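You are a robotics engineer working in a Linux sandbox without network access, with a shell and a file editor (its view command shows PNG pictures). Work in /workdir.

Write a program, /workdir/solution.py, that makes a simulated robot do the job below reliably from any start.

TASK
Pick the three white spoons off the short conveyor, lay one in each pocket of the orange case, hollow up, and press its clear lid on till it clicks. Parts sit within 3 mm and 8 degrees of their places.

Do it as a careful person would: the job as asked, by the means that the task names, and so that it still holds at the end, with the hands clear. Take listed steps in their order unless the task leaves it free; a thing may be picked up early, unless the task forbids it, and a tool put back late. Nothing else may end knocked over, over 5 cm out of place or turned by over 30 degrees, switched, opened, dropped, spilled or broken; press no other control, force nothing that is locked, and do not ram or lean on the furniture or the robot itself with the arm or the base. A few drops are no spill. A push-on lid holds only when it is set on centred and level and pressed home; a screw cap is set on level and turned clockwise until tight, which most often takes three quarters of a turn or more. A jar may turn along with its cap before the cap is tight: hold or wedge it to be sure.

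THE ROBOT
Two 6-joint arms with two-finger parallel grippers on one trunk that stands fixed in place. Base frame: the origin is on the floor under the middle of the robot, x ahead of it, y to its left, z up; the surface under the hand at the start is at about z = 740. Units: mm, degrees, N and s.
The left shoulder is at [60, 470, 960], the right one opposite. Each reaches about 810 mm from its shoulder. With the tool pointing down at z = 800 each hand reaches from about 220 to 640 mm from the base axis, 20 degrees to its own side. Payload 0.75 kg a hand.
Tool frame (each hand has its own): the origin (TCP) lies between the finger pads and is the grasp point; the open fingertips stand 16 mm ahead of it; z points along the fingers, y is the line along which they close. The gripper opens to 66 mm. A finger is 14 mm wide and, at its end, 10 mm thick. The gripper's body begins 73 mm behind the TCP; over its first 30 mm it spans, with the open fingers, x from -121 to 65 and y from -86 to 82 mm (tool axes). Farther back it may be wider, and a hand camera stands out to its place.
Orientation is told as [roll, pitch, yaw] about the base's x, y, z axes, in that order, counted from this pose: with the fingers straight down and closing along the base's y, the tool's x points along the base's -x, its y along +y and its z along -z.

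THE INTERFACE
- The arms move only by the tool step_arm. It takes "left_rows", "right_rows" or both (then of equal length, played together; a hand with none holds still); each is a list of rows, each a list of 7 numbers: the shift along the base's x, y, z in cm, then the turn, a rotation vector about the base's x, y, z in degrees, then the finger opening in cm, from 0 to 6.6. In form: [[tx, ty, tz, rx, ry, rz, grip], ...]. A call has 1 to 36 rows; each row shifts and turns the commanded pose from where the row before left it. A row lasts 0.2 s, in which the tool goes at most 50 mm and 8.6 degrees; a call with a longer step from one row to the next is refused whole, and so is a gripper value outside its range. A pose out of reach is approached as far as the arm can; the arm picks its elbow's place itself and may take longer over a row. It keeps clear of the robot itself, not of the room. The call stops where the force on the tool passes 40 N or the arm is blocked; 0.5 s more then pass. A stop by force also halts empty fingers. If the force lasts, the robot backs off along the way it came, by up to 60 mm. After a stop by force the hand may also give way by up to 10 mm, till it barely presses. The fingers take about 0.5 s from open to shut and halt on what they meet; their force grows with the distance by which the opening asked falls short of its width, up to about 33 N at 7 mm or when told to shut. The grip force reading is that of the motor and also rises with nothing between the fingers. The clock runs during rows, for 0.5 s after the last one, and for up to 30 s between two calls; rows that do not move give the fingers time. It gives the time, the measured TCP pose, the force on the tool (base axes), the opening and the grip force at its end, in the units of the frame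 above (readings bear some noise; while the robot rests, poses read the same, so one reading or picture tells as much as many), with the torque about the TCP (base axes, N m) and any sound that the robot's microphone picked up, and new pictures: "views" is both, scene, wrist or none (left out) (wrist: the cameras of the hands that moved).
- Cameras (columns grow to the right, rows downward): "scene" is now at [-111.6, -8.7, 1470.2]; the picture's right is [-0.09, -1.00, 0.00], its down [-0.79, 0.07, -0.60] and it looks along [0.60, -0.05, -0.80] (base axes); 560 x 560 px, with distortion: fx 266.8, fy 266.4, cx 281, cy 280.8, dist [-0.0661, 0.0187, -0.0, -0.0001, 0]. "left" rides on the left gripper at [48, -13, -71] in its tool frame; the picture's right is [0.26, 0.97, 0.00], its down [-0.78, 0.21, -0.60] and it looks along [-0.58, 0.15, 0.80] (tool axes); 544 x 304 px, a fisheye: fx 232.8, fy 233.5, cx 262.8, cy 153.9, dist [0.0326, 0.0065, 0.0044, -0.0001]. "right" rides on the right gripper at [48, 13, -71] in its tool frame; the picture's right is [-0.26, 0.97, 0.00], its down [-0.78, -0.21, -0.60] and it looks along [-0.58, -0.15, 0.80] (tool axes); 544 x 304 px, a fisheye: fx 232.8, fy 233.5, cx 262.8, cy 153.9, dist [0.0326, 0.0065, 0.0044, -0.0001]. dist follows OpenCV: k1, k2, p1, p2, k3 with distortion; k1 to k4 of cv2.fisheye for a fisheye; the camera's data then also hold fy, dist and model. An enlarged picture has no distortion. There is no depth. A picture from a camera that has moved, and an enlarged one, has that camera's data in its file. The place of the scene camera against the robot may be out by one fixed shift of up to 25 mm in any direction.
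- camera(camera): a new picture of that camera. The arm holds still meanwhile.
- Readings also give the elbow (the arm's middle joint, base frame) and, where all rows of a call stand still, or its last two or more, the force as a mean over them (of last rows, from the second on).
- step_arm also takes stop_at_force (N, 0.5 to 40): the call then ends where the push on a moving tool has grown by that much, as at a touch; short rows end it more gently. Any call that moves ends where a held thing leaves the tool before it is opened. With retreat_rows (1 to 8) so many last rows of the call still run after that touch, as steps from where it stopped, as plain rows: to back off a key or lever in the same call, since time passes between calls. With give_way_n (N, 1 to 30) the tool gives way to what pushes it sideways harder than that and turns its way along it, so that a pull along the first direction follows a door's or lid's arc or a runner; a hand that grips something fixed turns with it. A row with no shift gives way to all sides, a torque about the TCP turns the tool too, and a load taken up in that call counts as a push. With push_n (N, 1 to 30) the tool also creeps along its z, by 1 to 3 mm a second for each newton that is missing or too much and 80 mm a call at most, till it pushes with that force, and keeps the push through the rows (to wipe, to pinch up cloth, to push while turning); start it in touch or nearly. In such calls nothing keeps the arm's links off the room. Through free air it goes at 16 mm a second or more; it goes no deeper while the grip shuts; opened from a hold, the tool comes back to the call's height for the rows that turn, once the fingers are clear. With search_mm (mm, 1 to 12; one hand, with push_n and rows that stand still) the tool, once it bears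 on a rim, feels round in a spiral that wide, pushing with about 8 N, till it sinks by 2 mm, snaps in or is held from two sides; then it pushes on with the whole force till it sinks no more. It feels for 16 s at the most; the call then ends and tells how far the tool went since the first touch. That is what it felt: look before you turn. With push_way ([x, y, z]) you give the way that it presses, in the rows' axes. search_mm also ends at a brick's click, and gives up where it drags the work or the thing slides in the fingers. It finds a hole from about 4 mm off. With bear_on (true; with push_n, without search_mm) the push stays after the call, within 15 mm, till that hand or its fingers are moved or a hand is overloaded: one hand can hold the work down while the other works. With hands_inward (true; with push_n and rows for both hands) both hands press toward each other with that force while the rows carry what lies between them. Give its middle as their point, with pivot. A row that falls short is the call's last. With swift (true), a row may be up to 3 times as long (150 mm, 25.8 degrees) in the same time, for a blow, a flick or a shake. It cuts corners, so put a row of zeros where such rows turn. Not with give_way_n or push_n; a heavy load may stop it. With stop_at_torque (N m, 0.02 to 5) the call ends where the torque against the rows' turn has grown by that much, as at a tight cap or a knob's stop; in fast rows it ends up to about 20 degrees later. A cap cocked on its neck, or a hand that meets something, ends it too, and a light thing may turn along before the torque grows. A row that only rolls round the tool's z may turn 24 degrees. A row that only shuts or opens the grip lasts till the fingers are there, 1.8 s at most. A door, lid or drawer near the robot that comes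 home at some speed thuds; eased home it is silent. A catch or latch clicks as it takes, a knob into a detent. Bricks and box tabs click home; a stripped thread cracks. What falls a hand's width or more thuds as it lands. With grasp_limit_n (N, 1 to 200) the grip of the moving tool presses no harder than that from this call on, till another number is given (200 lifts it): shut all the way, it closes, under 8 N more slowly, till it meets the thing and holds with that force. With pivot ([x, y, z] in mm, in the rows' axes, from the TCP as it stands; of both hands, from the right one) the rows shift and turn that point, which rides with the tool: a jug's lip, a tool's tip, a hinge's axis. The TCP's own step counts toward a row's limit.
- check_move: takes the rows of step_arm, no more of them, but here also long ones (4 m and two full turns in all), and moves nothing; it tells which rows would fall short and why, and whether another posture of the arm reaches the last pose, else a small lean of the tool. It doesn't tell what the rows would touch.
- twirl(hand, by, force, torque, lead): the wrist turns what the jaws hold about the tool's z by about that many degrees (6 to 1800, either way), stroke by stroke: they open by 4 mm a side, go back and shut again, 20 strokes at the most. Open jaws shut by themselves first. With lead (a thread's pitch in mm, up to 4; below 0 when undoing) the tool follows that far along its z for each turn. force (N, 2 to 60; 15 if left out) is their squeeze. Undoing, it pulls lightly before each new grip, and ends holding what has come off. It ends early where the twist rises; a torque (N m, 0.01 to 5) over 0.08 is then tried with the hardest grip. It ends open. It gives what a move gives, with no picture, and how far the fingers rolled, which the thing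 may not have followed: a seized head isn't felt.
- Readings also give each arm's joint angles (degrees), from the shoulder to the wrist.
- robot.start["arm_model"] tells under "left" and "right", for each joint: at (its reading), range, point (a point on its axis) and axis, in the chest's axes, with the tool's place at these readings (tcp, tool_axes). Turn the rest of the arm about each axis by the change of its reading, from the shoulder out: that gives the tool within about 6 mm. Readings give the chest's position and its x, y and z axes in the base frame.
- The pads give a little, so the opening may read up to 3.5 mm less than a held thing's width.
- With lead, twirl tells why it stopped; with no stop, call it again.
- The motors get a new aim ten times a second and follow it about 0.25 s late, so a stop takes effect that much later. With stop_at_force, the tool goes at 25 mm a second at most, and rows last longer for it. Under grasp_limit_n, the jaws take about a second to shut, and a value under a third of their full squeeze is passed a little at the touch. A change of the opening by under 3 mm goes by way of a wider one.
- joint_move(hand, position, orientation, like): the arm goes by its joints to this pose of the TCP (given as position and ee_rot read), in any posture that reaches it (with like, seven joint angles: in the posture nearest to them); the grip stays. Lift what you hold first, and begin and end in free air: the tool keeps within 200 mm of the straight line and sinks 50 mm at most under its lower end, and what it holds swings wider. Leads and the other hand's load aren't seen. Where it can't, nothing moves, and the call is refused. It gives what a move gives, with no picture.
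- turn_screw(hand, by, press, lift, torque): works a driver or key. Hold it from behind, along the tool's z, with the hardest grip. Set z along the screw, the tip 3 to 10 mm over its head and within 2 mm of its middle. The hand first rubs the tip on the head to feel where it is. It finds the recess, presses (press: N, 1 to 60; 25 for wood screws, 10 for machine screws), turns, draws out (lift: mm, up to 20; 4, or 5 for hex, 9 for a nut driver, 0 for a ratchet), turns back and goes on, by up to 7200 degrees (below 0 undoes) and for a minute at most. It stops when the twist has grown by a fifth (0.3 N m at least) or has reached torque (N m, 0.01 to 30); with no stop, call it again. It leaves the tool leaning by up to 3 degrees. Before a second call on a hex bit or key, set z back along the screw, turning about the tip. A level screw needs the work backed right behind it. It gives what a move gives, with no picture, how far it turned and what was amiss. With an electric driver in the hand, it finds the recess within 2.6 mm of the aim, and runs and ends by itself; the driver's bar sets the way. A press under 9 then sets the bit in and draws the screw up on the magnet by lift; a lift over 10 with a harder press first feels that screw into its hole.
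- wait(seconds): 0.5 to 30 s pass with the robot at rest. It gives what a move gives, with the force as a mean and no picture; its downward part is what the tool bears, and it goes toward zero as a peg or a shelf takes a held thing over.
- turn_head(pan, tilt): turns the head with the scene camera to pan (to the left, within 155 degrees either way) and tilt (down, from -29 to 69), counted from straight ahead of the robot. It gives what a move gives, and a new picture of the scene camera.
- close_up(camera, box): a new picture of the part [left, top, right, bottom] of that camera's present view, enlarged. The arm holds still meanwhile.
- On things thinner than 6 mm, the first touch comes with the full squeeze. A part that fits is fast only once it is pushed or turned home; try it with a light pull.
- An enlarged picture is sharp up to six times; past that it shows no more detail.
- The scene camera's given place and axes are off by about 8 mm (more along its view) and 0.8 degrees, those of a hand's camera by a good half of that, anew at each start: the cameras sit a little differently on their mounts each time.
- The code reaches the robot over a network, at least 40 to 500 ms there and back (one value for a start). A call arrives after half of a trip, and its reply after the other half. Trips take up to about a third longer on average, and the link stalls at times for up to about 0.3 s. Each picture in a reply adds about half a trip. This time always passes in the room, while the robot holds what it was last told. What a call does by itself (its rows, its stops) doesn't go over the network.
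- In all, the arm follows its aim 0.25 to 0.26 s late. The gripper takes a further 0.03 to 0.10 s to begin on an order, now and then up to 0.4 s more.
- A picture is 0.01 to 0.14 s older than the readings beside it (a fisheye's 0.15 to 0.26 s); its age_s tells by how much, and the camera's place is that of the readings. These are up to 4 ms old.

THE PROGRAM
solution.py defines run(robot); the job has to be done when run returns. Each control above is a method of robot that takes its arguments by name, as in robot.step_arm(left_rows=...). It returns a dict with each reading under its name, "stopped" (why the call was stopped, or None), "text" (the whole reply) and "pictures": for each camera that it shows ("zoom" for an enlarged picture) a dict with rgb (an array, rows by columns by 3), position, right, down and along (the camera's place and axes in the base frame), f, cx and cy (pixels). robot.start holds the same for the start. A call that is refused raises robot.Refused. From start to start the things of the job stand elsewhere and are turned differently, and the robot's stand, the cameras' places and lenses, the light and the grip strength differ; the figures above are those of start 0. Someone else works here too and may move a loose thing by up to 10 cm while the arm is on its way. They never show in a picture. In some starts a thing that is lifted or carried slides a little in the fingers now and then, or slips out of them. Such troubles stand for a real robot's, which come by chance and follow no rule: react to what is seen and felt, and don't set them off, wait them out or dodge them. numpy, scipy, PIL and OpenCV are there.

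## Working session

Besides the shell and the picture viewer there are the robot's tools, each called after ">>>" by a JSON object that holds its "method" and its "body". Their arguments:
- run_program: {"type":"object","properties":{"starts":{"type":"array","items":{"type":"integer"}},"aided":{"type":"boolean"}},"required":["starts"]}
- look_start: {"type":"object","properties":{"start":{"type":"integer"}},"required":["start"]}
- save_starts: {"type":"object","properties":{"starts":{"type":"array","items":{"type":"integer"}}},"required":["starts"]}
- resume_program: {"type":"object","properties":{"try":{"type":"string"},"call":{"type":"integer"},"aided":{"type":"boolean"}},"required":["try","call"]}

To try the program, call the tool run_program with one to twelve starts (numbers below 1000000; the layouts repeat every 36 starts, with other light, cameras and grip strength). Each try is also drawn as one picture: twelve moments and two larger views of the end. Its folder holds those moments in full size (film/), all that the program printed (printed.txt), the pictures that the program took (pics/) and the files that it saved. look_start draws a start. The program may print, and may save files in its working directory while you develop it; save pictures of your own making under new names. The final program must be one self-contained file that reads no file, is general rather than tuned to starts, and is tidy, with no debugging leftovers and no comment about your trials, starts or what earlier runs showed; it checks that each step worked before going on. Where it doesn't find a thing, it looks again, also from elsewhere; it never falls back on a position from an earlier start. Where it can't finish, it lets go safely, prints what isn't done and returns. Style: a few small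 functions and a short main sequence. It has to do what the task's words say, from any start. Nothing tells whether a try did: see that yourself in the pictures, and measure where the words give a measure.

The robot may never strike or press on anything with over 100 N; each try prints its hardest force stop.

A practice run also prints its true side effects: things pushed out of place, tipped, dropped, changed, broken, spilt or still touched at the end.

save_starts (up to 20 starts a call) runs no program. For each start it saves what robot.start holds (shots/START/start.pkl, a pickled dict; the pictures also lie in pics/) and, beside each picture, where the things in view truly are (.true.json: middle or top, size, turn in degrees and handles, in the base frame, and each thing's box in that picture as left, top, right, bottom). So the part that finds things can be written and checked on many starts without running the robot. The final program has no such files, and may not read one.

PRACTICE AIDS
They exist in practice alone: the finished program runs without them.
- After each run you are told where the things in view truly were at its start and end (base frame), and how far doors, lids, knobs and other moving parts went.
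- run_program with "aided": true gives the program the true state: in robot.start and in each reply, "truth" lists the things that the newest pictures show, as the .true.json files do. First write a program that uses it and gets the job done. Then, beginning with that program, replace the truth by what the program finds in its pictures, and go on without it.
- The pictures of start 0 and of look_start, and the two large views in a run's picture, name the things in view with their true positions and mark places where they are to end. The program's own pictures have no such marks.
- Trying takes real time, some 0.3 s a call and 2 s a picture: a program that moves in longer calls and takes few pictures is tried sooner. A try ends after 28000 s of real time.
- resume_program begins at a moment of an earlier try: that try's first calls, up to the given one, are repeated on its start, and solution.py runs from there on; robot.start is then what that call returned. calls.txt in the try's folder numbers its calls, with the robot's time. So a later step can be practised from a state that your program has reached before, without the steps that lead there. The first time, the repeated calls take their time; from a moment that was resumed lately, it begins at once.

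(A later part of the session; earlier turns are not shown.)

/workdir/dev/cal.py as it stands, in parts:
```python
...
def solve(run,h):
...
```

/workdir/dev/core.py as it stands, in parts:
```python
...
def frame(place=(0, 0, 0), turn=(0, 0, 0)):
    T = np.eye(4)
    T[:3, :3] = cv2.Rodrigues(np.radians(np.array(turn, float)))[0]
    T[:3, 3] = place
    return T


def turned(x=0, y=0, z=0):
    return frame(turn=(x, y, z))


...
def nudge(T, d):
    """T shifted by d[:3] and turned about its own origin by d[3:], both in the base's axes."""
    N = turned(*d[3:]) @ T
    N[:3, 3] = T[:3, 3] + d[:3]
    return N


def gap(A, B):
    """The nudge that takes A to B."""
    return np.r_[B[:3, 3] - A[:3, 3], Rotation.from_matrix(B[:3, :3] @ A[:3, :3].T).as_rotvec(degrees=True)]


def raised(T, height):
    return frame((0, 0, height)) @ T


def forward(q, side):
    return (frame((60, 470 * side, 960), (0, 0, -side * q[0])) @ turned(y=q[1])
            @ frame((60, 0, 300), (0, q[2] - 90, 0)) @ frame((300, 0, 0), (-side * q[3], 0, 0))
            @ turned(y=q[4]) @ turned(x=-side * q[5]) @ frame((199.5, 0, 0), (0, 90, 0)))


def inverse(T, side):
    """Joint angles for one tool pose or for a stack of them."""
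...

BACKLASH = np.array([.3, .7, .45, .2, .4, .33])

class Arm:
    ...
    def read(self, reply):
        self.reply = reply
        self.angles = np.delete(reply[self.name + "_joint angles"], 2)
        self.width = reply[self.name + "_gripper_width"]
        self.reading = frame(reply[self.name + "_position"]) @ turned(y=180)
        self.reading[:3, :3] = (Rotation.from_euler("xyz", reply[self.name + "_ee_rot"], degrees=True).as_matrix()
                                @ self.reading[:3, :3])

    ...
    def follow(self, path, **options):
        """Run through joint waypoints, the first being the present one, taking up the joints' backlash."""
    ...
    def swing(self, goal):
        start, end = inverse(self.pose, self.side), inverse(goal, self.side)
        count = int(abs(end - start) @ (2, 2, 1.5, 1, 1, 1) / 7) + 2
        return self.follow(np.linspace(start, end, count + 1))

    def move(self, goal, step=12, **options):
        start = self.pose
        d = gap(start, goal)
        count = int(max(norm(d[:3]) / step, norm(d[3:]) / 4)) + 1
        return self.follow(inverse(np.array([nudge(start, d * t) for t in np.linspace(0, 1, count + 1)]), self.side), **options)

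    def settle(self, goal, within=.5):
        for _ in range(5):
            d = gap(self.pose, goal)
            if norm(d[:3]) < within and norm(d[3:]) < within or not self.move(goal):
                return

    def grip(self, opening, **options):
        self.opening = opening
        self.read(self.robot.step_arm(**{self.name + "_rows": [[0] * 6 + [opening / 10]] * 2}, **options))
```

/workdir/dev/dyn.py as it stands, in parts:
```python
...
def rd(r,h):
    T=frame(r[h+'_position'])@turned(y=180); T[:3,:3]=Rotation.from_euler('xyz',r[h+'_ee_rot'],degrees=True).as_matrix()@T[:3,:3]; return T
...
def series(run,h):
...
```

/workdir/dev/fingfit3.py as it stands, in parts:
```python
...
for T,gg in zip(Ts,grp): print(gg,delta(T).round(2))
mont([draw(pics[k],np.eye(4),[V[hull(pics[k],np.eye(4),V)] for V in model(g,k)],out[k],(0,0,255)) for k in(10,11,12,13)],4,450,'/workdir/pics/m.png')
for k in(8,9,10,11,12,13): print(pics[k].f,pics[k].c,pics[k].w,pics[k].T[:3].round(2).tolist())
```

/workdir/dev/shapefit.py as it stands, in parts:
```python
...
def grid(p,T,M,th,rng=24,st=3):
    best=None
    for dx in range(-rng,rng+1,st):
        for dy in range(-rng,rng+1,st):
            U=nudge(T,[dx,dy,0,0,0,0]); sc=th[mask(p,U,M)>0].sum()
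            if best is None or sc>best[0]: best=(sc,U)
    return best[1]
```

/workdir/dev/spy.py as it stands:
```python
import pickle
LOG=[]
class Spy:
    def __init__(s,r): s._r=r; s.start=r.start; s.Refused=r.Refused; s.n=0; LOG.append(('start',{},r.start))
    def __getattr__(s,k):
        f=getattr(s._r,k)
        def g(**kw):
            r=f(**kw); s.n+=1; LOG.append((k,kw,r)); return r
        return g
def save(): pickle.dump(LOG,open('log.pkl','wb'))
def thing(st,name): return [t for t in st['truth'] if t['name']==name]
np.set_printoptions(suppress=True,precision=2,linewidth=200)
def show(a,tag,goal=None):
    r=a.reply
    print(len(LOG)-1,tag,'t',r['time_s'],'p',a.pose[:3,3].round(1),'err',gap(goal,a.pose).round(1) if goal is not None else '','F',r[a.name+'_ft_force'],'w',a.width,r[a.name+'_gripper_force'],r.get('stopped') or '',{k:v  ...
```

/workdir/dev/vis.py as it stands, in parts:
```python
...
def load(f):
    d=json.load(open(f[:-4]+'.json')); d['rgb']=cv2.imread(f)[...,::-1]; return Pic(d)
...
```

```bash
cd /workdir; grep -l dither runs/*/printed.txt; cat $(grep -l dither runs/*/printed.txt) | cut -c1-170
```

```text
runs/008_start1/printed.txt
q0 [49.1 30.2 77.1 -0.  72.6 49.1]
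arrive     dq [ 0.04 -0.94  0.66  0.33 -0.24 -0.06] dp [-2.1  0.2  4.7] F [-0.8, -0.4, 2.1] [0.08, 0.01, 0.05]
wait3      dq [ 0.06 -0.88  0.71  0.26 -0.27 -0.02] dp [-2.2  0.4  4. ] F [-1.5, 0.6, 1.0] [0.04, -0.02, 0.05]
j0 from 1  dq [ 0.2  -0.78  0.81  0.27 -0.33 -0.08] dp [-3.4 -0.1  2.6] F [-1.0, 0.0, 1.4] [0.01, 0.07, 0.01]
j0 from -1 dq [-0.44 -0.77  1.04  0.43 -0.43 -0.27] dp [-0.2  3.7  1.4] F [1.4, -1.4, 1.7] [0.03, 0.12, 0.04]
j1 from 1  dq [-0.3   0.23  1.41  0.36 -0.81 -0.12] dp [-2.   4.4 -8.9] F [5.9, -6.1, -1.8] [0.01, -0.04, -0.05]
j1 from -1 dq [-0.23 -1.27  1.46  0.19 -0.7  -0.08] dp [-1.4  3.6  3.5] F [-2.1, 2.1, 1.8] [0.0, -0.04, 0.06]
j2 from 1  dq [-0.15 -1.13  1.67  0.31 -0.42  0.05] dp [-3.6  4.6  1.3] F [-5.7, 6.8, -0.6] [-0.05, -0.1, -0.05]
j2 from -1 dq [-0.18 -1.05  0.72  0.24 -0.4   0.04] dp [-0.2  1.4  5.3] F [1.2, -0.3, 0.6] [0.02, -0.02, -0.01]
j3 from 1  dq [-0.16 -0.83  1.02  0.26 -0.63  0.06] dp [-1.   1.9  2. ] F [-1.4, 1.8, 2.2] [-0.05, -0.01, 0.09]
j3 from -1 dq [-0.18 -0.79  0.98  0.34 -0.57 -0.09] dp [-1.1  1.9  1.8] F [-0.6, -0.1, 0.4] [0.02, -0.03, 0.03]
j4 from 1  dq [-0.16 -0.82  1.07  0.23 -0.2  -0.12] dp [-2.1  3.3  1.6] F [-3.2, 4.4, 0.1] [0.04, 0.12, -0.02]
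j4 from -1 dq [-0.17 -0.76  1.22  0.25 -1.04 -0.15] dp [-0.7  1.7  0.4] F [1.9, -2.4, 1.3] [-0.03, -0.09, -0.02]
j5 from 1  dq [-0.17 -0.81  1.34  0.31 -0.41  0.13] dp [-2.6  3.7  0.2] F [-3.7, 3.1, -0.2] [-0.1, -0.02, 0.07]
j5 from -1 dq [-0.17 -0.71  1.19  0.37 -0.57 -0.58] dp [-2.   2.6  0.1] F [0.0, 0.4, 0.9] [0.02, 0.08, -0.07]
dither1    dq [-0.04 -0.21  1.27  0.27 -0.44 -0.32] dp [-3.5  3.2 -4.5] F [-0.2, 2.0, -1.3] [-0.02, -0.06, -0.05]
dither-1   dq [-0.12 -0.3   1.08  0.25 -0.44 -0.1 ] dp [-2.2  2.9 -2.8] F [-0.5, -0.9, 0.5] [-0.03, 0.01, -0.03]
Traceback (most recent call last):
  File "solution.py", line 106, in run
    qrows(b,h,[q0+A*k*(-1)**i for i,k in enumerate(np.linspace(1,.2,8)) for _ in range(2)]+[q0],quiet=True); show(f'dither{amp*s}')
    ~~~~~^^^^^^^^^^^^^^^^^^^^^^^^^^^^^^^^^^^^^^^^^^^^^^^^^^^^^^^^^^^^^^^^^^^^^^^^^^^^^^^^^^^^^^^^^^^^^^^^^^
  File "solution.py", line 76, in qrows
    for i in range(0,len(rows),36): r=b.take(b.r.step_arm(**{h+'_rows':rows[i:i+36]},**kw),tag)
                                             ~~~~~~~~~~~~^^^^^^^^^^^^^^^^^^^^^^^^^^^^^^^^^
Refused: row 3 steps farther than a row can; nothing moved
```

```bash
cd /workdir; cat > dev/e7.py <<'EOF'
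def run(robot):
    robot=Spy(robot)
    try: main(robot)
    finally: save()
def main(robot):
    a=Arm(robot,'left'); C=frame(robot.start['left_position'])@turned(y=180)
    def to(q,n,hold=1):
        nonlocal C
        rows=[]
        for k in list(np.linspace(inverse(C,1),q,n+1)[1:])+[q]*hold:
            N=forward(k,1); rows.append([*map(float,gap(C,N)/(10,10,10,1,1,1)),6.6]); C=N
        a.read(robot.step_arm(left_rows=rows))
    q0=inverse(frame((380,100,880))@turned(y=180),1); to(q0,30)
    def st(v,n,hold=1):
        to(q0+v*np.array([1,1.5,1,1,1,1]),n,hold); print(f'{v:5.2f}',n,a.reply['time_s'],inverse(a.reading,1)-q0)
    for v in np.r_[np.arange(0,1.21,.15),np.arange(1.05,-1.21,-.15),np.arange(-1.05,1.21,.15)]: st(v,1)
    for n in(1,4,10):
        for v in(-1,1,-1,1,.2,-.2,.6): st(v,n)
    for i in range(4): st(.6,1)
EOF
cat dev/core.py dev/spy.py dev/e7.py > solution.py
```

```text
(no output)
```

>>> {"method": "run_program", "body": {"starts": [1], "aided": true}}

```text
start 1: the program crashed; ended at 56 s after 43 calls; force stops 0; side effects: none; picture: runs/011_start1/film.png
truly, at the start (base frame, mm): spoon case middle [325.0, 54.0, 750.0], turned 75.0 degrees; long spoon middle [504.0, 137.0, 814.0], turned -62.0 degrees; long spoon middle [481.0, -85.0, 814.0], turned 162.0 degrees; long spoon middle [519.0, -179.0, 814.0], turned 132.0 degrees; case lid middle [341.0, -258.0, 757.0], turned 95.0 degrees; long scorched spoon middle [500.0, -300.0, 814.0], turned -160.0 degrees; long scorched spoon middle [505.0, -5.0, 814.0], turned 38.0 degrees
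truly, at the end (base frame, mm): spoon case middle [325.0, 54.0, 750.0], turned 75.0 degrees; long spoon middle [504.0, 137.0, 814.0], turned -62.0 degrees; long spoon middle [481.0, -85.0, 814.0], turned 162.0 degrees; long spoon middle [519.0, -179.0, 814.0], turned 132.0 degrees; case lid middle [341.0, -258.0, 757.0], turned 95.0 degrees; long scorched spoon middle [505.0, -5.0, 814.0], turned 38.0 degrees; long scorched spoon middle [500.0, -300.0, 814.0], turned -160.0 degrees
 0.83]
 0.45 1 23.5 [0.6  1.43 0.75 0.71 1.38 0.59]
 0.30 1 24.9 [0.58 1.41 0.73 0.24 1.46 0.54]
 0.15 1 26.0 [0.43 1.35 0.37 0.2  1.45 0.42]
-0.00 1 27.2 [ 0.24  1.11  0.33 -0.09  1.12  0.25]
-0.15 1 28.4 [ 0.06  1.08  0.1  -0.11  1.23  0.07]
-0.30 1 29.6 [-0.13  0.87  0.04 -0.37  1.17 -0.02]
-0.45 1 30.8 [-0.35  0.58 -0.13 -0.29  0.77 -0.45]
-0.60 1 31.9 [-0.35  0.52 -0.37 -0.55  0.59 -0.36]
-0.75 1 33.1 [-0.43  0.25 -0.46 -0.73  0.53 -0.47]
-0.90 1 34.3 [-0.5  -0.01 -0.67 -0.92  0.44 -0.69]
-1.05 1 35.5 [-0.74 -0.13 -0.9  -1.09  0.38 -0.87]
-1.20 1 36.7 [-0.84 -0.37 -1.15 -1.27  0.3  -0.91]
-1.05 1 37.8 [-0.88 -0.42 -1.18 -1.06  0.02 -1.14]
-0.90 1 39.0 [-0.9  -0.48 -1.11 -0.99 -0.06 -1.17]
-0.75 1 40.2 [-0.85 -0.47 -0.87 -0.67  0.1  -1.13]
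-0.60 1 41.3 [-0.85 -0.52 -0.84 -0.65  0.54 -1.04]
-0.45 1 42.5 [-0.78 -0.53 -0.67 -0.47  0.94 -0.93]
-0.30 1 43.7 [-0.57 -0.56 -0.59 -0.38  1.1  -0.74]
-0.15 1 44.9 [-0.5  -0.49 -0.52 -0.22  1.09 -0.73]
 0.00 1 46.0 [-0.39 -0.35 -0.5   0.1   1.21 -0.63]
 0.15 1 47.2 [-0.16 -0.13 -0.24 -0.09  1.23 -0.23]
 0.30 1 48.4 [0.   0.24 0.16 0.23 1.64 0.  ]
 0.45 1 49.6 [ 0.01  0.27  0.33  0.38  1.43 -0.04]
 0.60 1 50.7 [0.28 0.74 0.32 0.4  1.89 0.3 ]
 0.75 1 51.9 [0.34 0.79 0.54 0.89 1.86 0.49]
 0.90 1 53.1 [0.48 1.09 0.75 0.82 2.06 0.72]
 1.05 1 54.3 [0.76 1.04 1.42 0.85 1.44 0.99]
 1.20 1 55.5 [0.89 1.21 1.42 1.15 1.88 1.09]
Traceback (most recent call last):
  File "solution.py", line 133, in run
    try: main(robot)
         ~~~~^^^^^^^
  File "solution.py", line 148, in main
    for v in(-1,1,-1,1,.2,-.2,.6): st(v,n)
                                   ~~^^^^^
  File "solution.py", line 145, in st
    to(q0+v*np.array([1,1.5,1,1,1,1]),n,hold); print(f'{v:5.2f}',n,a.reply['time_s'],inverse(a.reading,1)-q0)
    ~~^^^^^^^^^^^^^^^^^^^^^^^^^^^^^^^^^^^^^^^
  File "solution.py", line 142, in to
    a.read(robot.step_arm(left_rows=rows))
           ~~~~~~~~~~~~~~^^^^^^^^^^^^^^^^
  File "solution.py", line 123, in g
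    r=f(**kw); s.n+=1; LOG.append((k,kw,r)); return r
Refused: row 1 steps farther than a row can; nothing moved
```

```bash
cd /workdir; cat > /tmp/p.py <<'EOF'
import numpy as np,re,matplotlib; matplotlib.use('Agg'); import matplotlib.pyplot as plt
D=np.array([[float(x) for x in re.findall(r'-?\d+\.?\d*',l)] for l in open('/workdir/runs/011_start1/printed.txt') if '[' in l and l.strip()[0] in '-0123456789'])
f,ax=plt.subplots(2,3,figsize=(14,8))
for j in range(6): ax.flat[j].plot(D[:,0]*(1.5 if j==1 else 1),D[:,3+j],'.-'); ax.flat[j].grid(); ax.flat[j].set_title(f'j{j}')
plt.tight_layout(); plt.savefig('/workdir/pics/m.png',dpi=80)
EOF
python3 /tmp/p.py
```

```text
Traceback (most recent call last):
  File "/tmp/p.py", line 1, in <module>
    import numpy as np,re,matplotlib; matplotlib.use('Agg'); import matplotlib.pyplot as plt
    ^^^^^^^^^^^^^^^^^^^^^^^^^^^^^^^^
ModuleNotFoundError: No module named 'matplotlib'
```

View /workdir/pics/m.png

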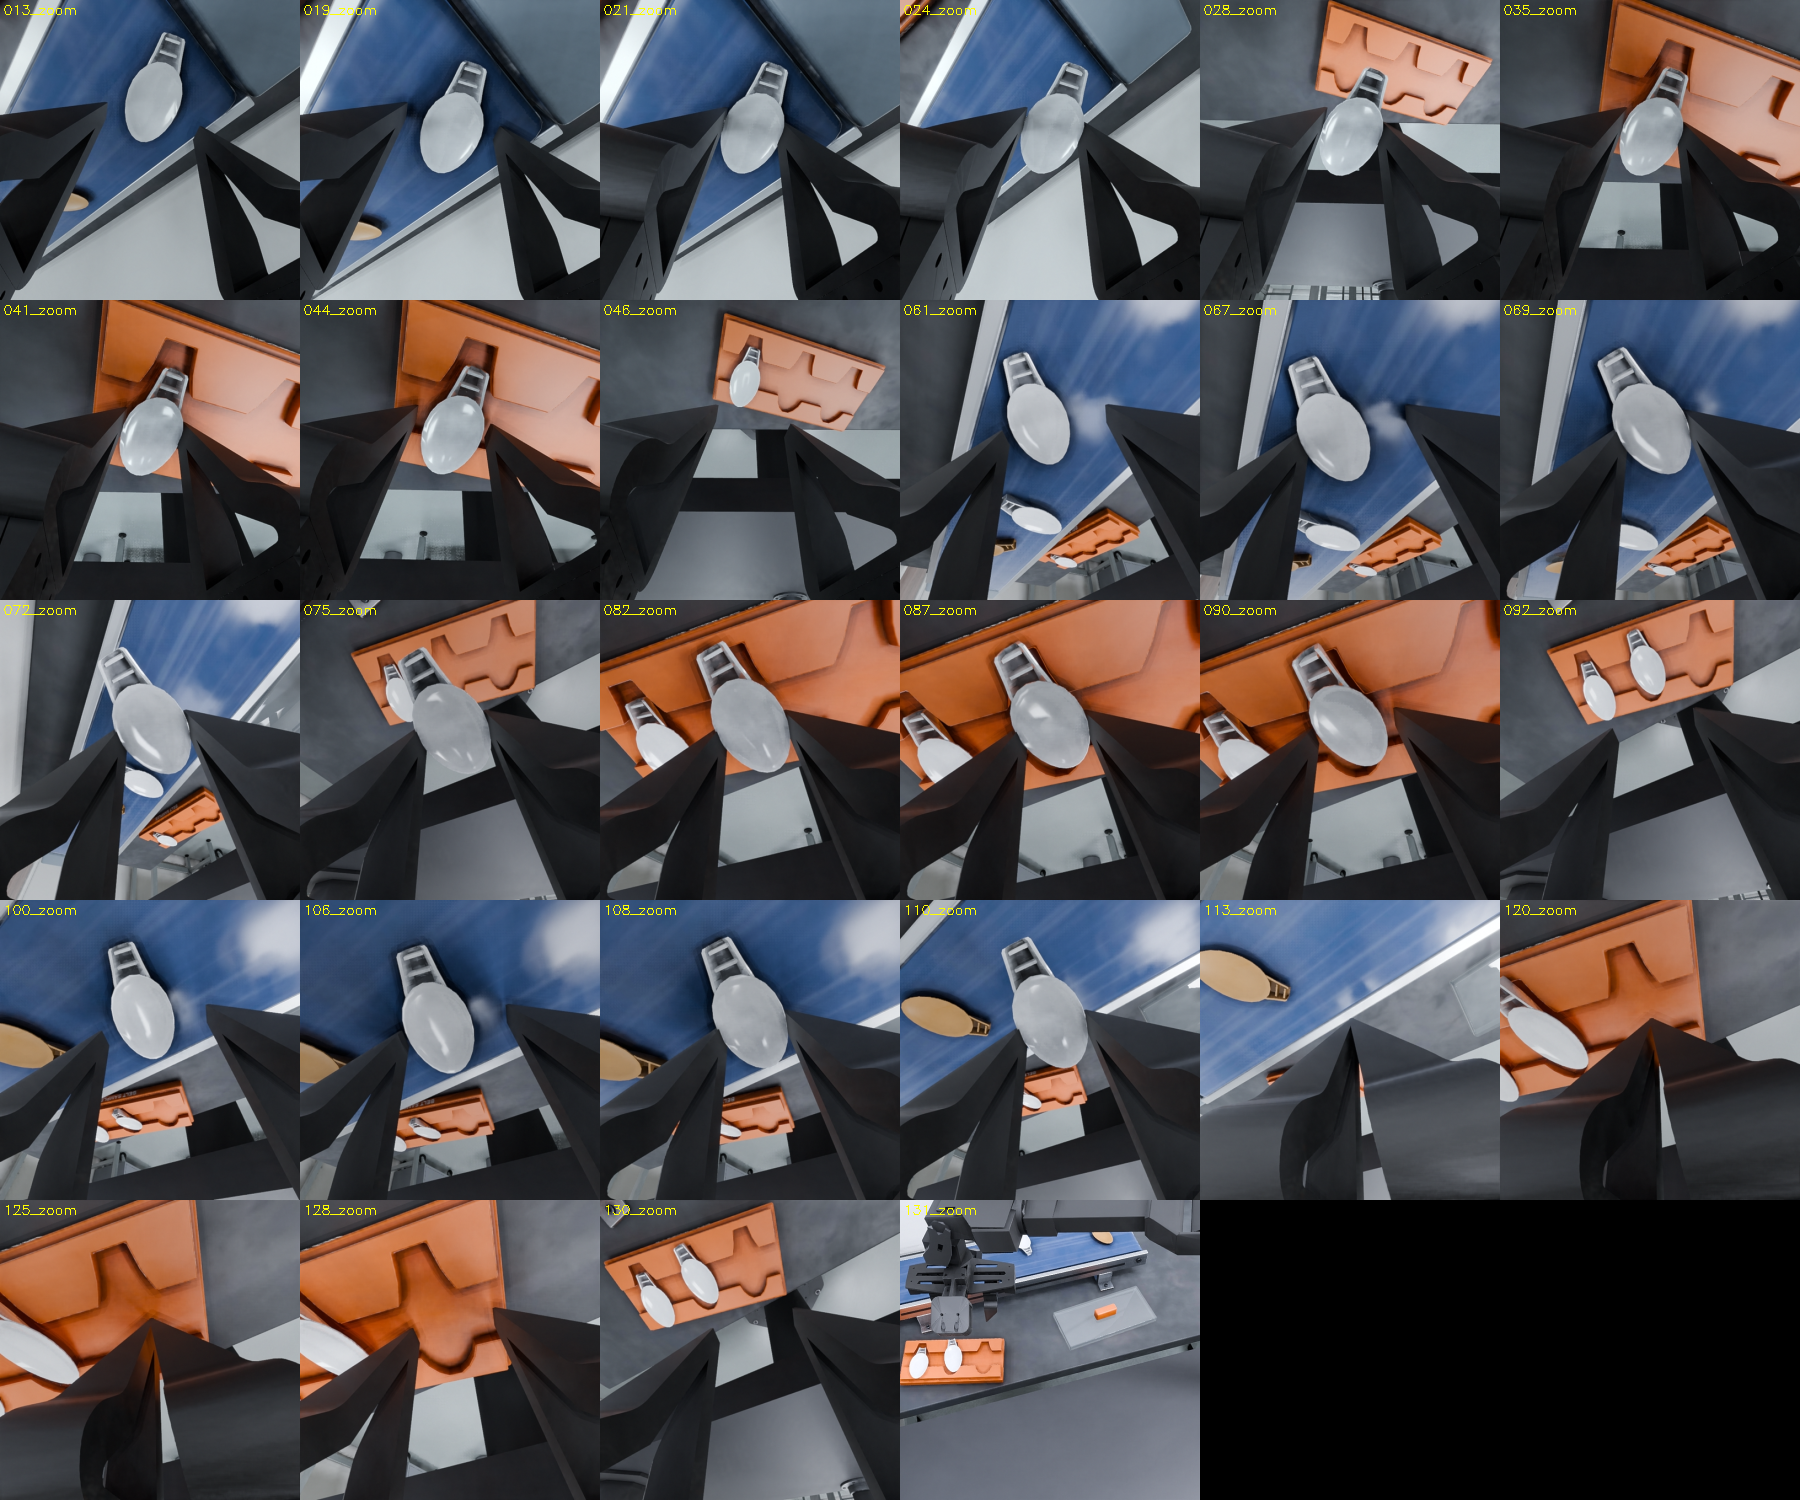

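```bash
cd /workdir/dev; python3 - <<'EOF'
from dyn import *
L=pickle.load(open('/workdir/runs/011_start1/log.pkl','rb'))
S=series('011_start1','left')
for s in S:
    r=L[s['i']][2]; print(s['i'],'lag',s['c']-s['q'],'joints',np.delete(r['left_joint angles'],2)-s['q'],'cart',gap(forward(s['c'],1),rd(r,'left')).round(1),r['left_ft_force'],r['left_wrist_torque'])
EOF
```

```text
1 lag [-0.17  0.38  0.18 -0.04 -1.12 -0.05] joints [-0.02  0.13 -0.22  0.06  0.02 -0.1 ] cart [-2.8  0.8  4.1  0.4  0.4 -0.1] [-0.3, -1.0, 2.3] [0.06, 0.03, 0.06]
2 lag [-0.16  0.38  0.14 -0.04 -1.08 -0.05] joints [-0.01  0.13 -0.16  0.06  0.06 -0.09] cart [-2.8  0.9  3.9  0.4  0.4 -0.1] [-1.1, -0.4, 3.0] [0.06, 0.04, 0.06]
3 lag [-0.02  0.2   0.07  0.12 -1.1   0.1 ] joints [-0.02  0.14 -0.18  0.07  0.1  -0.1 ] cart [-1.9  2.5  2.1  0.7  0.5 -0.2] [-1.4, 2.5, 0.7] [-0.05, -0.08, 0.01]
4 lag [ 0.18  0.42 -0.23  0.11 -0.61  0.26] joints [ 0.04  0.12 -0.23  0.01  0.23 -0.09] cart [-0.4  3.3  2.5  0.4  0.2 -0.1] [0.0, 0.0, 2.2] [0.03, 0.01, -0.04]
5 lag [ 0.27  0.2   0.02  0.17 -1.1   0.3 ] joints [-0.02  0.08 -0.13  0.02 -0.01 -0.1 ] cart [-0.   4.5  1.9  0.8  0.5 -0.1] [-1.7, 3.1, 1.6] [-0.02, -0.05, -0.08]
6 lag [ 0.23  0.37 -0.02  0.23 -0.77  0.19] joints [-0.02  0.02 -0.12  0.03  0.07 -0.06] cart [ 0.6  3.4  3.1  0.5  0.1 -0. ] [0.6, -1.0, 2.6] [0.08, 0.03, -0.09]
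7 lag [ 0.36  0.47 -0.09 -0.03 -0.61  0.37] joints [-0.04  0.1  -0.14  0.02  0.18 -0.03] cart [ 1.   3.3  3.6  0.1  0.2 -0. ] [1.2, -1.6, 2.3] [0.02, -0.02, -0.12]
8 lag [ 0.31  0.3  -0.02  0.11 -0.76  0.24] joints [-0.04  0.11 -0.12  0.01  0.08 -0.  ] cart [0.8 3.6 2.6 0.4 0.2 0. ] [1.5, 0.1, 1.7] [0.04, -0.04, -0.1]
9 lag [ 0.16  0.41  0.03  0.26 -0.88  0.01] joints [-0.04  0.09 -0.22  0.01  0.21 -0.08] cart [0.2 3.1 3.7 0.5 0.1 0. ] [-1.1, 0.9, 1.7] [-0.03, -0.07, -0.04]
10 lag [ 0.28  0.51  0.05 -0.02 -0.94  0.2 ] joints [-0.06  0.07 -0.15 -0.02  0.1  -0.04] cart [0.4 3.  4.7 0.3 0.3 0.1] [-0.4, -0.3, 3.3] [0.08, 0.04, -0.06]
11 lag [ 0.12  0.24 -0.25 -0.1  -0.98  0.12] joints [ 0.03  0.12 -0.3   0.05  0.22 -0.07] cart [-2.3  3.8  1.1  0.7  0.7  0. ] [-0.4, 2.2, 1.1] [0.01, 0.1, 0.03]
12 lag [-0.04 -0.08 -0.23  0.07 -1.08 -0.06] joints [ 0.01  0.12 -0.13  0.07  0.06 -0.1 ] cart [-3.4  3.9 -1.5  1.1  0.8 -0. ] [-0.5, 1.0, 0.1] [0.07, 0.06, 0.02]
13 lag [-0.17 -0.33 -0.29 -0.15 -1.22 -0.16] joints [ 0.04  0.1  -0.14  0.   -0.02 -0.06] cart [-5.6  3.7 -3.9  1.3  1.3  0. ] [-4.2, 4.1, -1.2] [0.03, -0.04, 0.05]
14 lag [-0.25 -0.56 -0.28 -0.11 -1.26 -0.23] joints [ 0.    0.1  -0.08  0.09  0.08 -0.07] cart [-6.3  3.6 -5.7  1.5  1.4 -0. ] [-3.0, 2.6, -2.5] [-0.09, 0.02, 0.06]
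15 lag [-0.15 -0.76 -0.3  -0.26 -0.93 -0.14] joints [ 0.06  0.12 -0.15 -0.01  0.06 -0.04] cart [-5.5  3.3 -7.6  1.4  1.5  0.1] [2.3, -2.8, -1.5] [0.05, 0.11, 0.1]
16 lag [-0.28 -0.96 -0.43  0.06 -1.16 -0.24] joints [-0.02  0.05 -0.13  0.06  0.08  0.02] cart [-6.8  4.6 -9.9  2.   1.6 -0.1] [-0.1, -3.1, -3.3] [0.05, 0.09, 0.04]
17 lag [-0.28 -1.13 -0.22 -0.05 -1.3  -0.27] joints [ 0.02  0.1  -0.17  0.1   0.09 -0.06] cart [ -6.8   4.  -10.5   2.    1.8   0. ] [-0.5, 0.8, -3.9] [-0.03, 0.05, 0.11]
18 lag [-0.24 -1.11 -0.33  0.09 -1.12 -0.25] joints [ 0.01  0.05 -0.23 -0.01  0.12  0.01] cart [ -6.1   4.4 -10.9   2.    1.6  -0. ] [2.0, -3.8, -3.1] [0.05, 0.07, 0.07]
19 lag [-0.21 -1.31 -0.25 -0.04 -1.38 -0.22] joints [-0.    0.07 -0.1   0.01  0.11 -0.02] cart [ -6.7   4.9 -12.3   2.2   1.9   0. ] [-0.3, -0.8, -4.1] [-0.08, -0.02, 0.08]
20 lag [-0.17 -1.32 -0.34  0.07 -1.47 -0.28] joints [-0.02  0.09 -0.14  0.07  0.07 -0.03] cart [ -6.7   5.8 -12.9   2.4   2.    0.1] [-0.4, -1.3, -4.7] [-0.01, 0.08, 0.09]
21 lag [-0.1  -1.26 -0.32 -0.16 -1.22 -0.  ] joints [ 0.    0.07 -0.17 -0.01  0.07  0.01] cart [ -6.1   4.8 -12.4   2.    2.   -0. ] [0.0, -0.6, -4.3] [-0.1, -0.03, 0.11]
22 lag [-0.25 -1.42 -0.23 -0.05 -1.19 -0.24] joints [ 0.01  0.14 -0.23  0.05  0.15 -0.08] cart [ -6.5   3.9 -13.4   2.1   1.9   0. ] [-0.4, -0.2, -3.2] [-0.08, 0.01, 0.07]
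23 lag [-0.32 -1.38 -0.29 -0.02 -1.28 -0.28] joints [-0.02  0.1  -0.24  0.03  0.11 -0.07] cart [ -7.2   3.9 -13.4   2.2   2.   -0. ] [-0.3, -0.8, -4.1] [-0.03, 0.02, 0.12]
24 lag [-0.4  -1.34 -0.23  0.02 -1.34 -0.21] joints [-0.04  0.07 -0.13  0.02  0.1  -0.06] cart [ -7.5   3.4 -12.9   2.2   1.9  -0.2] [0.7, -1.9, -3.9] [-0.01, 0.06, 0.09]
25 lag [-0.31 -1.45 -0.15  0.04 -1.43 -0.18] joints [-0.01  0.09 -0.1  -0.01  0.06 -0.08] cart [ -6.8   3.8 -13.5   2.3   2.   -0.1] [0.5, -2.5, -3.0] [-0.05, 0.04, 0.07]
26 lag [-0.36 -1.43 -0.05  0.07 -1.5  -0.29] joints [-0.01  0.13 -0.15  0.07  0.04 -0.13] cart [ -6.9   3.4 -13.    2.3   1.9  -0.1] [0.2, -1.3, -3.8] [-0.09, -0.02, 0.1]
27 lag [-0.17 -1.16  0.13  0.01 -1.07  0.09] joints [ 0.04  0.07 -0.12  0.06  0.12 -0.11] cart [-3.9  2.3 -9.6  1.6  1.4 -0.2] [3.0, -3.8, -1.7] [-0.01, -0.07, 0.06]
28 lag [-0.   -0.87  0.21  0.09 -0.84  0.27] joints [ 0.05  0.14 -0.19  0.09  0.2  -0.07] cart [-1.7  2.3 -6.6  1.2  0.9 -0.3] [4.6, -5.8, -0.8] [0.04, -0.02, 0.01]
29 lag [ 0.1  -0.65  0.12 -0.08 -0.85  0.38] joints [ 0.    0.03 -0.13  0.07  0.04 -0.12] cart [-1.6  2.7 -5.1  1.   1.  -0.2] [4.9, -6.3, -0.8] [0.1, 0.01, 0.06]
30 lag [ 0.25 -0.38  0.24  0.05 -1.14  0.44] joints [ 0.01  0.07 -0.16  0.05  0.1  -0.11] cart [-0.4  3.9 -2.2  1.   0.8 -0.2] [5.2, -3.8, 0.5] [0.08, 0.09, -0.08]
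31 lag [ 0.33 -0.15  0.22  0.02 -1.39  0.48] joints [-0.06  0.08 -0.13  0.07  0.11 -0.12] cart [-0.4  4.8 -0.3  1.   0.9 -0.1] [-0.8, 0.6, -0.9] [-0.03, -0.05, -0.06]
32 lag [ 0.27  0.11  0.29  0.08 -1.4   0.44] joints [-0.08  0.12 -0.21  0.08  0.14 -0.1 ] cart [-0.2  4.1  2.3  0.8  0.6 -0.2] [-1.5, 1.0, 0.5] [-0.02, -0.08, -0.07]
33 lag [ 0.35  0.26  0.37  0.07 -1.24  0.58] joints [ 0.06  0.04 -0.08  0.02  0.06 -0.12] cart [ 1.1  3.7  4.   0.5  0.3 -0.2] [0.8, -1.2, 2.8] [0.09, 0.05, -0.08]
34 lag [ 0.39  0.35  0.5  -0.1  -1.21  0.63] joints [-0.05  0.11 -0.1   0.    0.04 -0.02] cart [ 1.6  2.8  5.5  0.2  0.3 -0.2] [-0.1, 0.6, 2.8] [-0.08, 0.03, -0.06]
35 lag [ 0.31  0.35  0.39  0.24 -1.08  0.38] joints [ 0.01  0.08 -0.16  0.09  0.12 -0.11] cart [ 1.8  3.1  4.9  0.4  0.1 -0.2] [0.5, 1.0, 2.0] [-0.07, -0.06, -0.07]
36 lag [ 0.3   0.21  0.14  0.07 -1.34  0.3 ] joints [-0.05  0.02 -0.06  0.07  0.1  -0.15] cart [-0.3  4.5  2.6  0.8  0.6 -0. ] [-3.1, 4.3, 0.7] [-0.04, -0.04, -0.05]
37 lag [ 0.44  0.41  0.12  0.07 -0.98  0.49] joints [-0.06  0.09 -0.23  0.02  0.22 -0.01] cart [ 1.6  4.2  4.1  0.4  0.3 -0.1] [0.0, 0.6, 2.5] [0.09, 0.0, -0.08]
38 lag [ 0.32  0.16  0.28  0.2  -1.29  0.3 ] joints [-0.02  0.02 -0.12  0.    0.05 -0.05] cart [ 0.8  4.2  2.9  0.8  0.4 -0.1] [-2.1, 2.0, 1.5] [0.0, -0.08, -0.07]
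39 lag [ 0.41  0.33  0.21 -0.14 -1.11  0.26] joints [ 0.01  0.06 -0.14  0.01  0.09 -0.03] cart [0.8 3.6 3.9 0.3 0.5 0.2] [-0.3, 1.8, 2.2] [-0.01, -0.11, -0.04]
40 lag [ 0.42  0.26  0.15  0.08 -1.16  0.18] joints [-0.02  0.07 -0.15  0.08  0.08 -0.17] cart [1.1 4.6 3.1 0.6 0.4 0.2] [-0.9, 2.2, 1.3] [-0.03, -0.1, -0.09]
41 lag [ 0.29  0.53 -0.37  0.2  -0.39  0.06] joints [-0.01  0.12 -0.22  0.05  0.1  -0.14] cart [0.7 3.9 2.8 0.3 0.  0.1] [1.7, -0.7, 2.5] [0.1, 0.01, -0.12]
42 lag [ 0.31  0.59 -0.22  0.05 -0.68  0.11] joints [-0.03  0.14 -0.12  0.05  0.16 -0.03] cart [0.5 3.7 4.  0.3 0.2 0.2] [1.1, 1.7, 2.0] [-0.09, -0.04, -0.08]
```

```bash
cd /workdir; cat > dev/e8.py <<'EOF'
def run(robot):
    robot=Spy(robot)
    try: main(robot)
    finally: save()
def trim(a,goal,D,gain):
    q=inverse(a.pose,a.side); T=forward(q,a.side)
    J=np.array([gap(T,forward(q+e*.1,a.side))*10 for e in np.eye(6)]).T
    dq=np.linalg.solve(J.T@J+np.diag(np.square(D)),J.T@gap(T,goal))*gain
    a.follow(np.array([q,q+dq/2,q+dq]))
def main(robot):
    global BACKLASH
    a=Arm(robot,'left'); rng=np.random.default_rng(0)
    B1=np.array([.22,.6,.2,0,.12,.2]); B2=np.array([.12,.45,.08,0,0,.1])
    goals=[frame((380,100,880)+rng.uniform(-1,1,3)*[60,60,0],(0,0,rng.uniform(-30,30)))@turned(y=180+rng.uniform(-15,15)) for i in range(7)]
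    a.swing(goals[0])
    for name,B,D,gain in(('A',B1,[0]*6,1),('B',B1,[3,4,2,.5,.5,.5],.9),('C',B2,[0]*6,.8),('D',B2,[3,4,2,.5,.5,.5],1),('E',B1*0,[3,4,2,.5,.5,.5],1)):
        E=[]
        for g in goals:
            BACKLASH=B1
            a.swing(raised(g,50)); a.move(raised(g,14)); e=[gap(raised(g,14),a.pose)]
            BACKLASH=B
            for h in(12,12,12,12,8,4,0,0):
                if h<12 and (h>0 or len(e)==7):
                    q=inverse(a.pose,a.side); trim(a,raised(g,h),[0]*6,1)
                else: trim(a,raised(g,h),D,gain)
                e.append(gap(raised(g,h),a.pose))
            E.append(e)
        E=np.array(E); print(name)
        print(' xy ',np.sqrt((E[...,:2]**2).sum(2).mean(0)),'\n z  ',np.sqrt((E[...,2]**2).mean(0)),'\n tlt',np.sqrt((E[...,3:5]**2).sum(2).mean(0)),'\n yaw',np.sqrt((E[...,5]**2).mean(0)))
EOF
cat dev/core.py dev/spy.py dev/e8.py > solution.py
```

```text
(no output)
```

>>> {"method": "run_program", "body": {"starts": [1], "aided": true}}

```text
start 1: the program ran to its end; ended at 616 s after 351 calls; force stops 0; side effects: none; picture: runs/012_start1/film.png
truly, at the start (base frame, mm): spoon case middle [325.0, 54.0, 750.0], turned 75.0 degrees; long spoon middle [504.0, 137.0, 814.0], turned -62.0 degrees; long spoon middle [481.0, -85.0, 814.0], turned 162.0 degrees; long spoon middle [519.0, -179.0, 814.0], turned 132.0 degrees; case lid middle [341.0, -258.0, 757.0], turned 95.0 degrees; long scorched spoon middle [500.0, -300.0, 814.0], turned -160.0 degrees; long scorched spoon middle [505.0, -5.0, 814.0], turned 38.0 degrees
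truly, at the end (base frame, mm): spoon case middle [325.0, 54.0, 750.0], turned 75.0 degrees; long spoon middle [504.0, 137.0, 814.0], turned -62.0 degrees; long spoon middle [481.0, -85.0, 814.0], turned 162.0 degrees; long spoon middle [519.0, -179.0, 814.0], turned 132.0 degrees; case lid middle [341.0, -258.0, 757.0], turned 95.0 degrees; long scorched spoon middle [505.0, -5.0, 814.0], turned 38.0 degrees; long scorched spoon middle [500.0, -300.0, 814.0], turned -160.0 degrees
A
 xy  [1.89 1.4  1.43 1.15 1.21 1.15 1.02 1.15 1.54] 
 z   [1.95 1.63 1.51 1.49 0.7  2.12 1.48 0.88 1.97] 
 tlt [0.44 0.35 0.36 0.27 0.31 0.29 0.26 0.2  0.41] 
 yaw [0.18 0.17 0.15 0.17 0.2  0.12 0.22 0.12 0.11]
B
 xy  [1.52 0.93 1.57 1.51 1.16 1.64 1.43 1.25 1.53] 
 z   [2.49 1.66 1.63 1.57 1.2  2.03 0.82 1.98 2.16] 
 tlt [0.43 0.43 0.7  0.31 0.52 0.48 0.37 0.43 0.26] 
 yaw [0.1  0.06 0.09 0.16 0.15 0.15 0.18 0.19 0.17]
C
 xy  [1.56 1.45 0.95 0.88 0.92 1.22 1.13 0.88 0.88] 
 z   [3.02 3.31 2.1  1.55 2.83 2.32 2.37 1.46 1.37] 
 tlt [0.35 0.23 0.26 0.2  0.23 0.3  0.28 0.3  0.31] 
 yaw [0.1  0.09 0.12 0.13 0.22 0.15 0.12 0.12 0.15]
D
 xy  [1.6  0.9  1.06 1.18 1.35 1.27 1.33 1.   1.04] 
 z   [3.3  1.15 2.22 3.88 1.5  1.99 1.4  1.49 1.27] 
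 tlt [0.34 0.46 0.38 0.46 0.43 0.33 0.29 0.34 0.23] 
 yaw [0.14 0.16 0.1  0.18 0.23 0.23 0.21 0.18 0.2 ]
E
 xy  [1.94 1.23 1.03 1.29 1.23 1.63 2.05 1.4  1.17] 
 z   [2.44 1.82 1.56 0.52 0.96 2.56 4.82 2.07 1.36] 
 tlt [0.26 0.44 0.56 0.64 0.34 0.33 0.68 0.41 0.31] 
 yaw [0.14 0.16 0.17 0.14 0.13 0.34 0.19 0.13 0.14]
```

```bash
cd /workdir; cat > dev/e8.py <<'EOF'
def run(robot):
    robot=Spy(robot)
    try: main(robot)
    finally: save()
def cen(a,goal,B,gain,n,soft):
    s=a.pose; d=gap(s,goal)*gain; n=max(n,int(norm(d[:3])/12)+1)
    path=inverse(np.array([nudge(s,d*t) for t in np.linspace(0,1,n+1)]),a.side)-a.offsets
    sl=np.tanh((path[-1]-path[0])/soft)*B
    aims=[forward(q,a.side) for q in [path[0],*(path[1:]+sl),path[-1]+sl,path[-1]]]
    a.read(a.robot.step_arm(left_rows=[[*map(float,gap(A,B)/(10,10,10,1,1,1)),a.opening/10] for A,B in zip(aims,aims[1:])]))
def main(robot):
    global BACKLASH
    a=Arm(robot,'left'); rng=np.random.default_rng(0); BACKLASH=BACKLASH*0
    B1=np.array([.3,.85,.25,0.03,.15,.27]); B2=np.array([.2,.7,.15,0,.05,.15])
    goals=[frame((380,100,880)+rng.uniform(-1,1,3)*[60,60,0],(0,0,rng.uniform(-30,30)))@turned(y=180+rng.uniform(-15,15)) for i in range(7)]
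    a.swing(goals[0])
    for name,B,gain,n,soft in(('F',B1,1,1,.1),('G',B2,1,1,.1),('H',B1,1,4,.1),('I',B1,.8,2,.2)):
        E=[]
        for g in goals:
            a.swing(raised(g,50)); cen(a,raised(g,14),B,1,n,soft); e=[gap(raised(g,14),a.pose)]
            for h in(12,12,12,12,8,4,0,0):
                cen(a,raised(g,h),B,gain,n,soft); e.append(gap(raised(g,h),a.pose))
            T=a.pose; a.grip(40); e.append(gap(T,a.pose)); a.opening=60
            E.append(e)
        E=np.array(E); print(name)
        print(' xy ',np.sqrt((E[...,:2]**2).sum(2).mean(0)),'\n z  ',np.sqrt((E[...,2]**2).mean(0)),'\n zm ',E[...,2].mean(0),'\n tlt',np.sqrt((E[...,3:5]**2).sum(2).mean(0)),'\n yaw',np.sqrt((E[...,5]**2).mean(0)))
EOF
cat dev/core.py dev/spy.py dev/e8.py > solution.py
```

```text
(no output)
```

>>> {"method": "run_program", "body": {"starts": [1], "aided": true}}

```text
start 1: the program ran to its end; ended at 587 s after 309 calls; force stops 0; side effects: none; picture: runs/013_start1/film.png
truly, at the start (base frame, mm): spoon case middle [325.0, 54.0, 750.0], turned 75.0 degrees; long spoon middle [504.0, 137.0, 814.0], turned -62.0 degrees; long spoon middle [481.0, -85.0, 814.0], turned 162.0 degrees; long spoon middle [519.0, -179.0, 814.0], turned 132.0 degrees; case lid middle [341.0, -258.0, 757.0], turned 95.0 degrees; long scorched spoon middle [500.0, -300.0, 814.0], turned -160.0 degrees; long scorched spoon middle [505.0, -5.0, 814.0], turned 38.0 degrees
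truly, at the end (base frame, mm): spoon case middle [325.0, 54.0, 750.0], turned 75.0 degrees; long spoon middle [504.0, 137.0, 814.0], turned -62.0 degrees; long spoon middle [481.0, -85.0, 814.0], turned 162.0 degrees; long spoon middle [519.0, -179.0, 814.0], turned 132.0 degrees; case lid middle [341.0, -258.0, 757.0], turned 95.0 degrees; long scorched spoon middle [505.0, -5.0, 814.0], turned 38.0 degrees; long scorched spoon middle [500.0, -300.0, 814.0], turned -160.0 degrees
F
 xy  [2.59 1.77 1.53 1.22 0.9  1.27 1.27 1.64 1.12 0.82] 
 z   [6.35 2.66 1.21 0.87 1.47 1.91 1.11 3.9  1.34 0.78] 
 zm  [-1.1   0.74 -0.06  0.36  0.57 -0.61  0.59 -1.69  0.41  0.56] 
 tlt [0.59 0.35 0.26 0.24 0.2  0.34 0.3  0.36 0.25 0.24] 
 yaw [0.41 0.15 0.15 0.14 0.18 0.2  0.2  0.16 0.15 0.05]
G
 xy  [2.44 1.34 1.17 1.65 1.36 1.42 1.66 0.91 1.2  0.73] 
 z   [4.85 3.51 1.31 3.69 1.97 2.81 3.86 3.59 1.46 0.45] 
 zm  [ 0.53 -0.51 -1.04  1.   -1.36  2.09  0.14  1.11 -1.17  0.13] 
 tlt [0.56 0.25 0.3  0.41 0.36 0.36 0.44 0.17 0.23 0.19] 
 yaw [0.26 0.18 0.14 0.15 0.14 0.09 0.08 0.11 0.09 0.04]
H
 xy  [2.57 1.82 0.86 1.04 0.88 0.89 1.39 1.55 1.47 0.73] 
 z   [4.96 1.85 1.5  2.48 2.26 1.57 1.13 0.99 1.07 0.73] 
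 zm  [ 0.07 -0.53 -0.57  0.39 -0.59  0.16 -0.06 -0.2  -0.14  0.19] 
 tlt [0.61 0.35 0.24 0.27 0.27 0.3  0.3  0.37 0.33 0.24] 
 yaw [0.42 0.17 0.14 0.1  0.06 0.12 0.13 0.17 0.16 0.08]
I
 xy  [2.92 1.39 1.09 0.86 0.96 0.87 1.1  1.58 1.33 0.94] 
 z   [4.56 2.21 1.23 1.96 2.04 1.77 2.49 2.1  1.94 0.92] 
 zm  [-0.04 -0.51 -0.21  0.6  -1.    1.4   2.16 -0.2   0.79 -0.03] 
 tlt [0.66 0.3  0.26 0.21 0.27 0.17 0.21 0.32 0.36 0.26] 
 yaw [0.39 0.19 0.13 0.15 0.1  0.07 0.18 0.08 0.18 0.02]
```

```bash
cd /workdir; python3 - <<'EOF'
s=open('dev/core.py').read()
s=s.replace("BACKLASH = np.array([.3, .7, .45, .2, .4, .33])","BACKLASH = np.array([.17, .62, .14, 0, .04, .14])")
s=s.replace('''    def settle(self, goal, within=.5):
        for _ in range(5):
            d = gap(self.pose, goal)
            if norm(d[:3]) < within and norm(d[3:]) < within or not self.move(goal):
                return
''','''    def settle(self, goal, within=(.8, .8, 1, .7, .7, .5), tries=8):
        for _ in range(tries):
            d = gap(self.pose, goal)
            if (abs(d) < within).all() or not self.move(nudge(self.pose, .9 * d)):
                return
''')
open('dev/core.py','w').write(s)
EOF
cat > dev/e9.py <<'EOF'
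X1={'left':[2.1,.22,.04,-4.89,-1.41,.7],'right':[.22,-.02,-.25,1.76,-1.94,-3.54]}
def grasp(x,z,lean,flip,yaw=0): return frame((x,0,z))@turned(z=180*flip+yaw)@turned(y=180+lean)@frame((-3,0,-17.3))
def run(robot):
    robot=Spy(robot)
    try: main(robot)
    finally: save()
def zoom(robot,a,box=(113,4,413,304)): return robot.close_up(camera=a.name,box=list(box))
def tr(r): print('   ',[(t['name'],t['centre'],t['yaw'],t['tilt']) for t in r['truth'] if 'case' in t['name']])
def main(robot):
    L,a=Arm(robot,'left'),Arm(robot,'right')
    for k in(L,a): k.offsets=np.array(X1[k.name])
    park={a:frame((380,330*a.side,1050),(0,0,-30*a.side))@turned(y=135) for a in(L,a)}
    L.swing(park[L])
    P=frame((325,54,753),(0,0,75)); S=frame((341,-258,740),(0,0,95)); G=grasp(0,18,0,0)
    print(inverse(S@G,-1),inverse(P@G,-1))
    a.opening=50
    a.swing(raised(S@G,100)); zoom(robot,a); a.move(raised(S@G,30)); a.settle(raised(S@G,25)); zoom(robot,a)
    a.settle(S@G); show(a,'at',S@G); zoom(robot,a)
    a.grip(0); show(a,'shut',S@G); zoom(robot,a); G=inv(S)@a.pose; G[1,3]=0
    a.move(raised(S@G,80)); show(a,'up'); zoom(robot,a)
    a.swing(raised(P@G,70)); zoom(robot,a); tr(robot.camera(camera='right'))
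    a.move(raised(P@G,25)); a.settle(raised(P@G,20)); show(a,'over',raised(P@G,20)); zoom(robot,a); tr(robot.camera(camera='right'))
    a.settle(raised(P@G,12)); show(a,'over',P@G); tr(zoom(robot,a))
    for i in range(14):
        a.move(raised(a.pose,-3)); show(a,'down',P@G); tr(a.reply)
        if 'click' in a.reply['text']: print(a.reply['text']); break
    tr(zoom(robot,a))
    a.grip(50); a.move(raised(P@G,60)); a.move(raised(P@G,100));  tr(zoom(robot,a))
    a.swing(park[a]); tr(robot.close_up(camera='scene',box=[150,220,300,370]))
EOF
cat dev/core.py dev/spy.py dev/e9.py > solution.py
```

```text
(no output)
```

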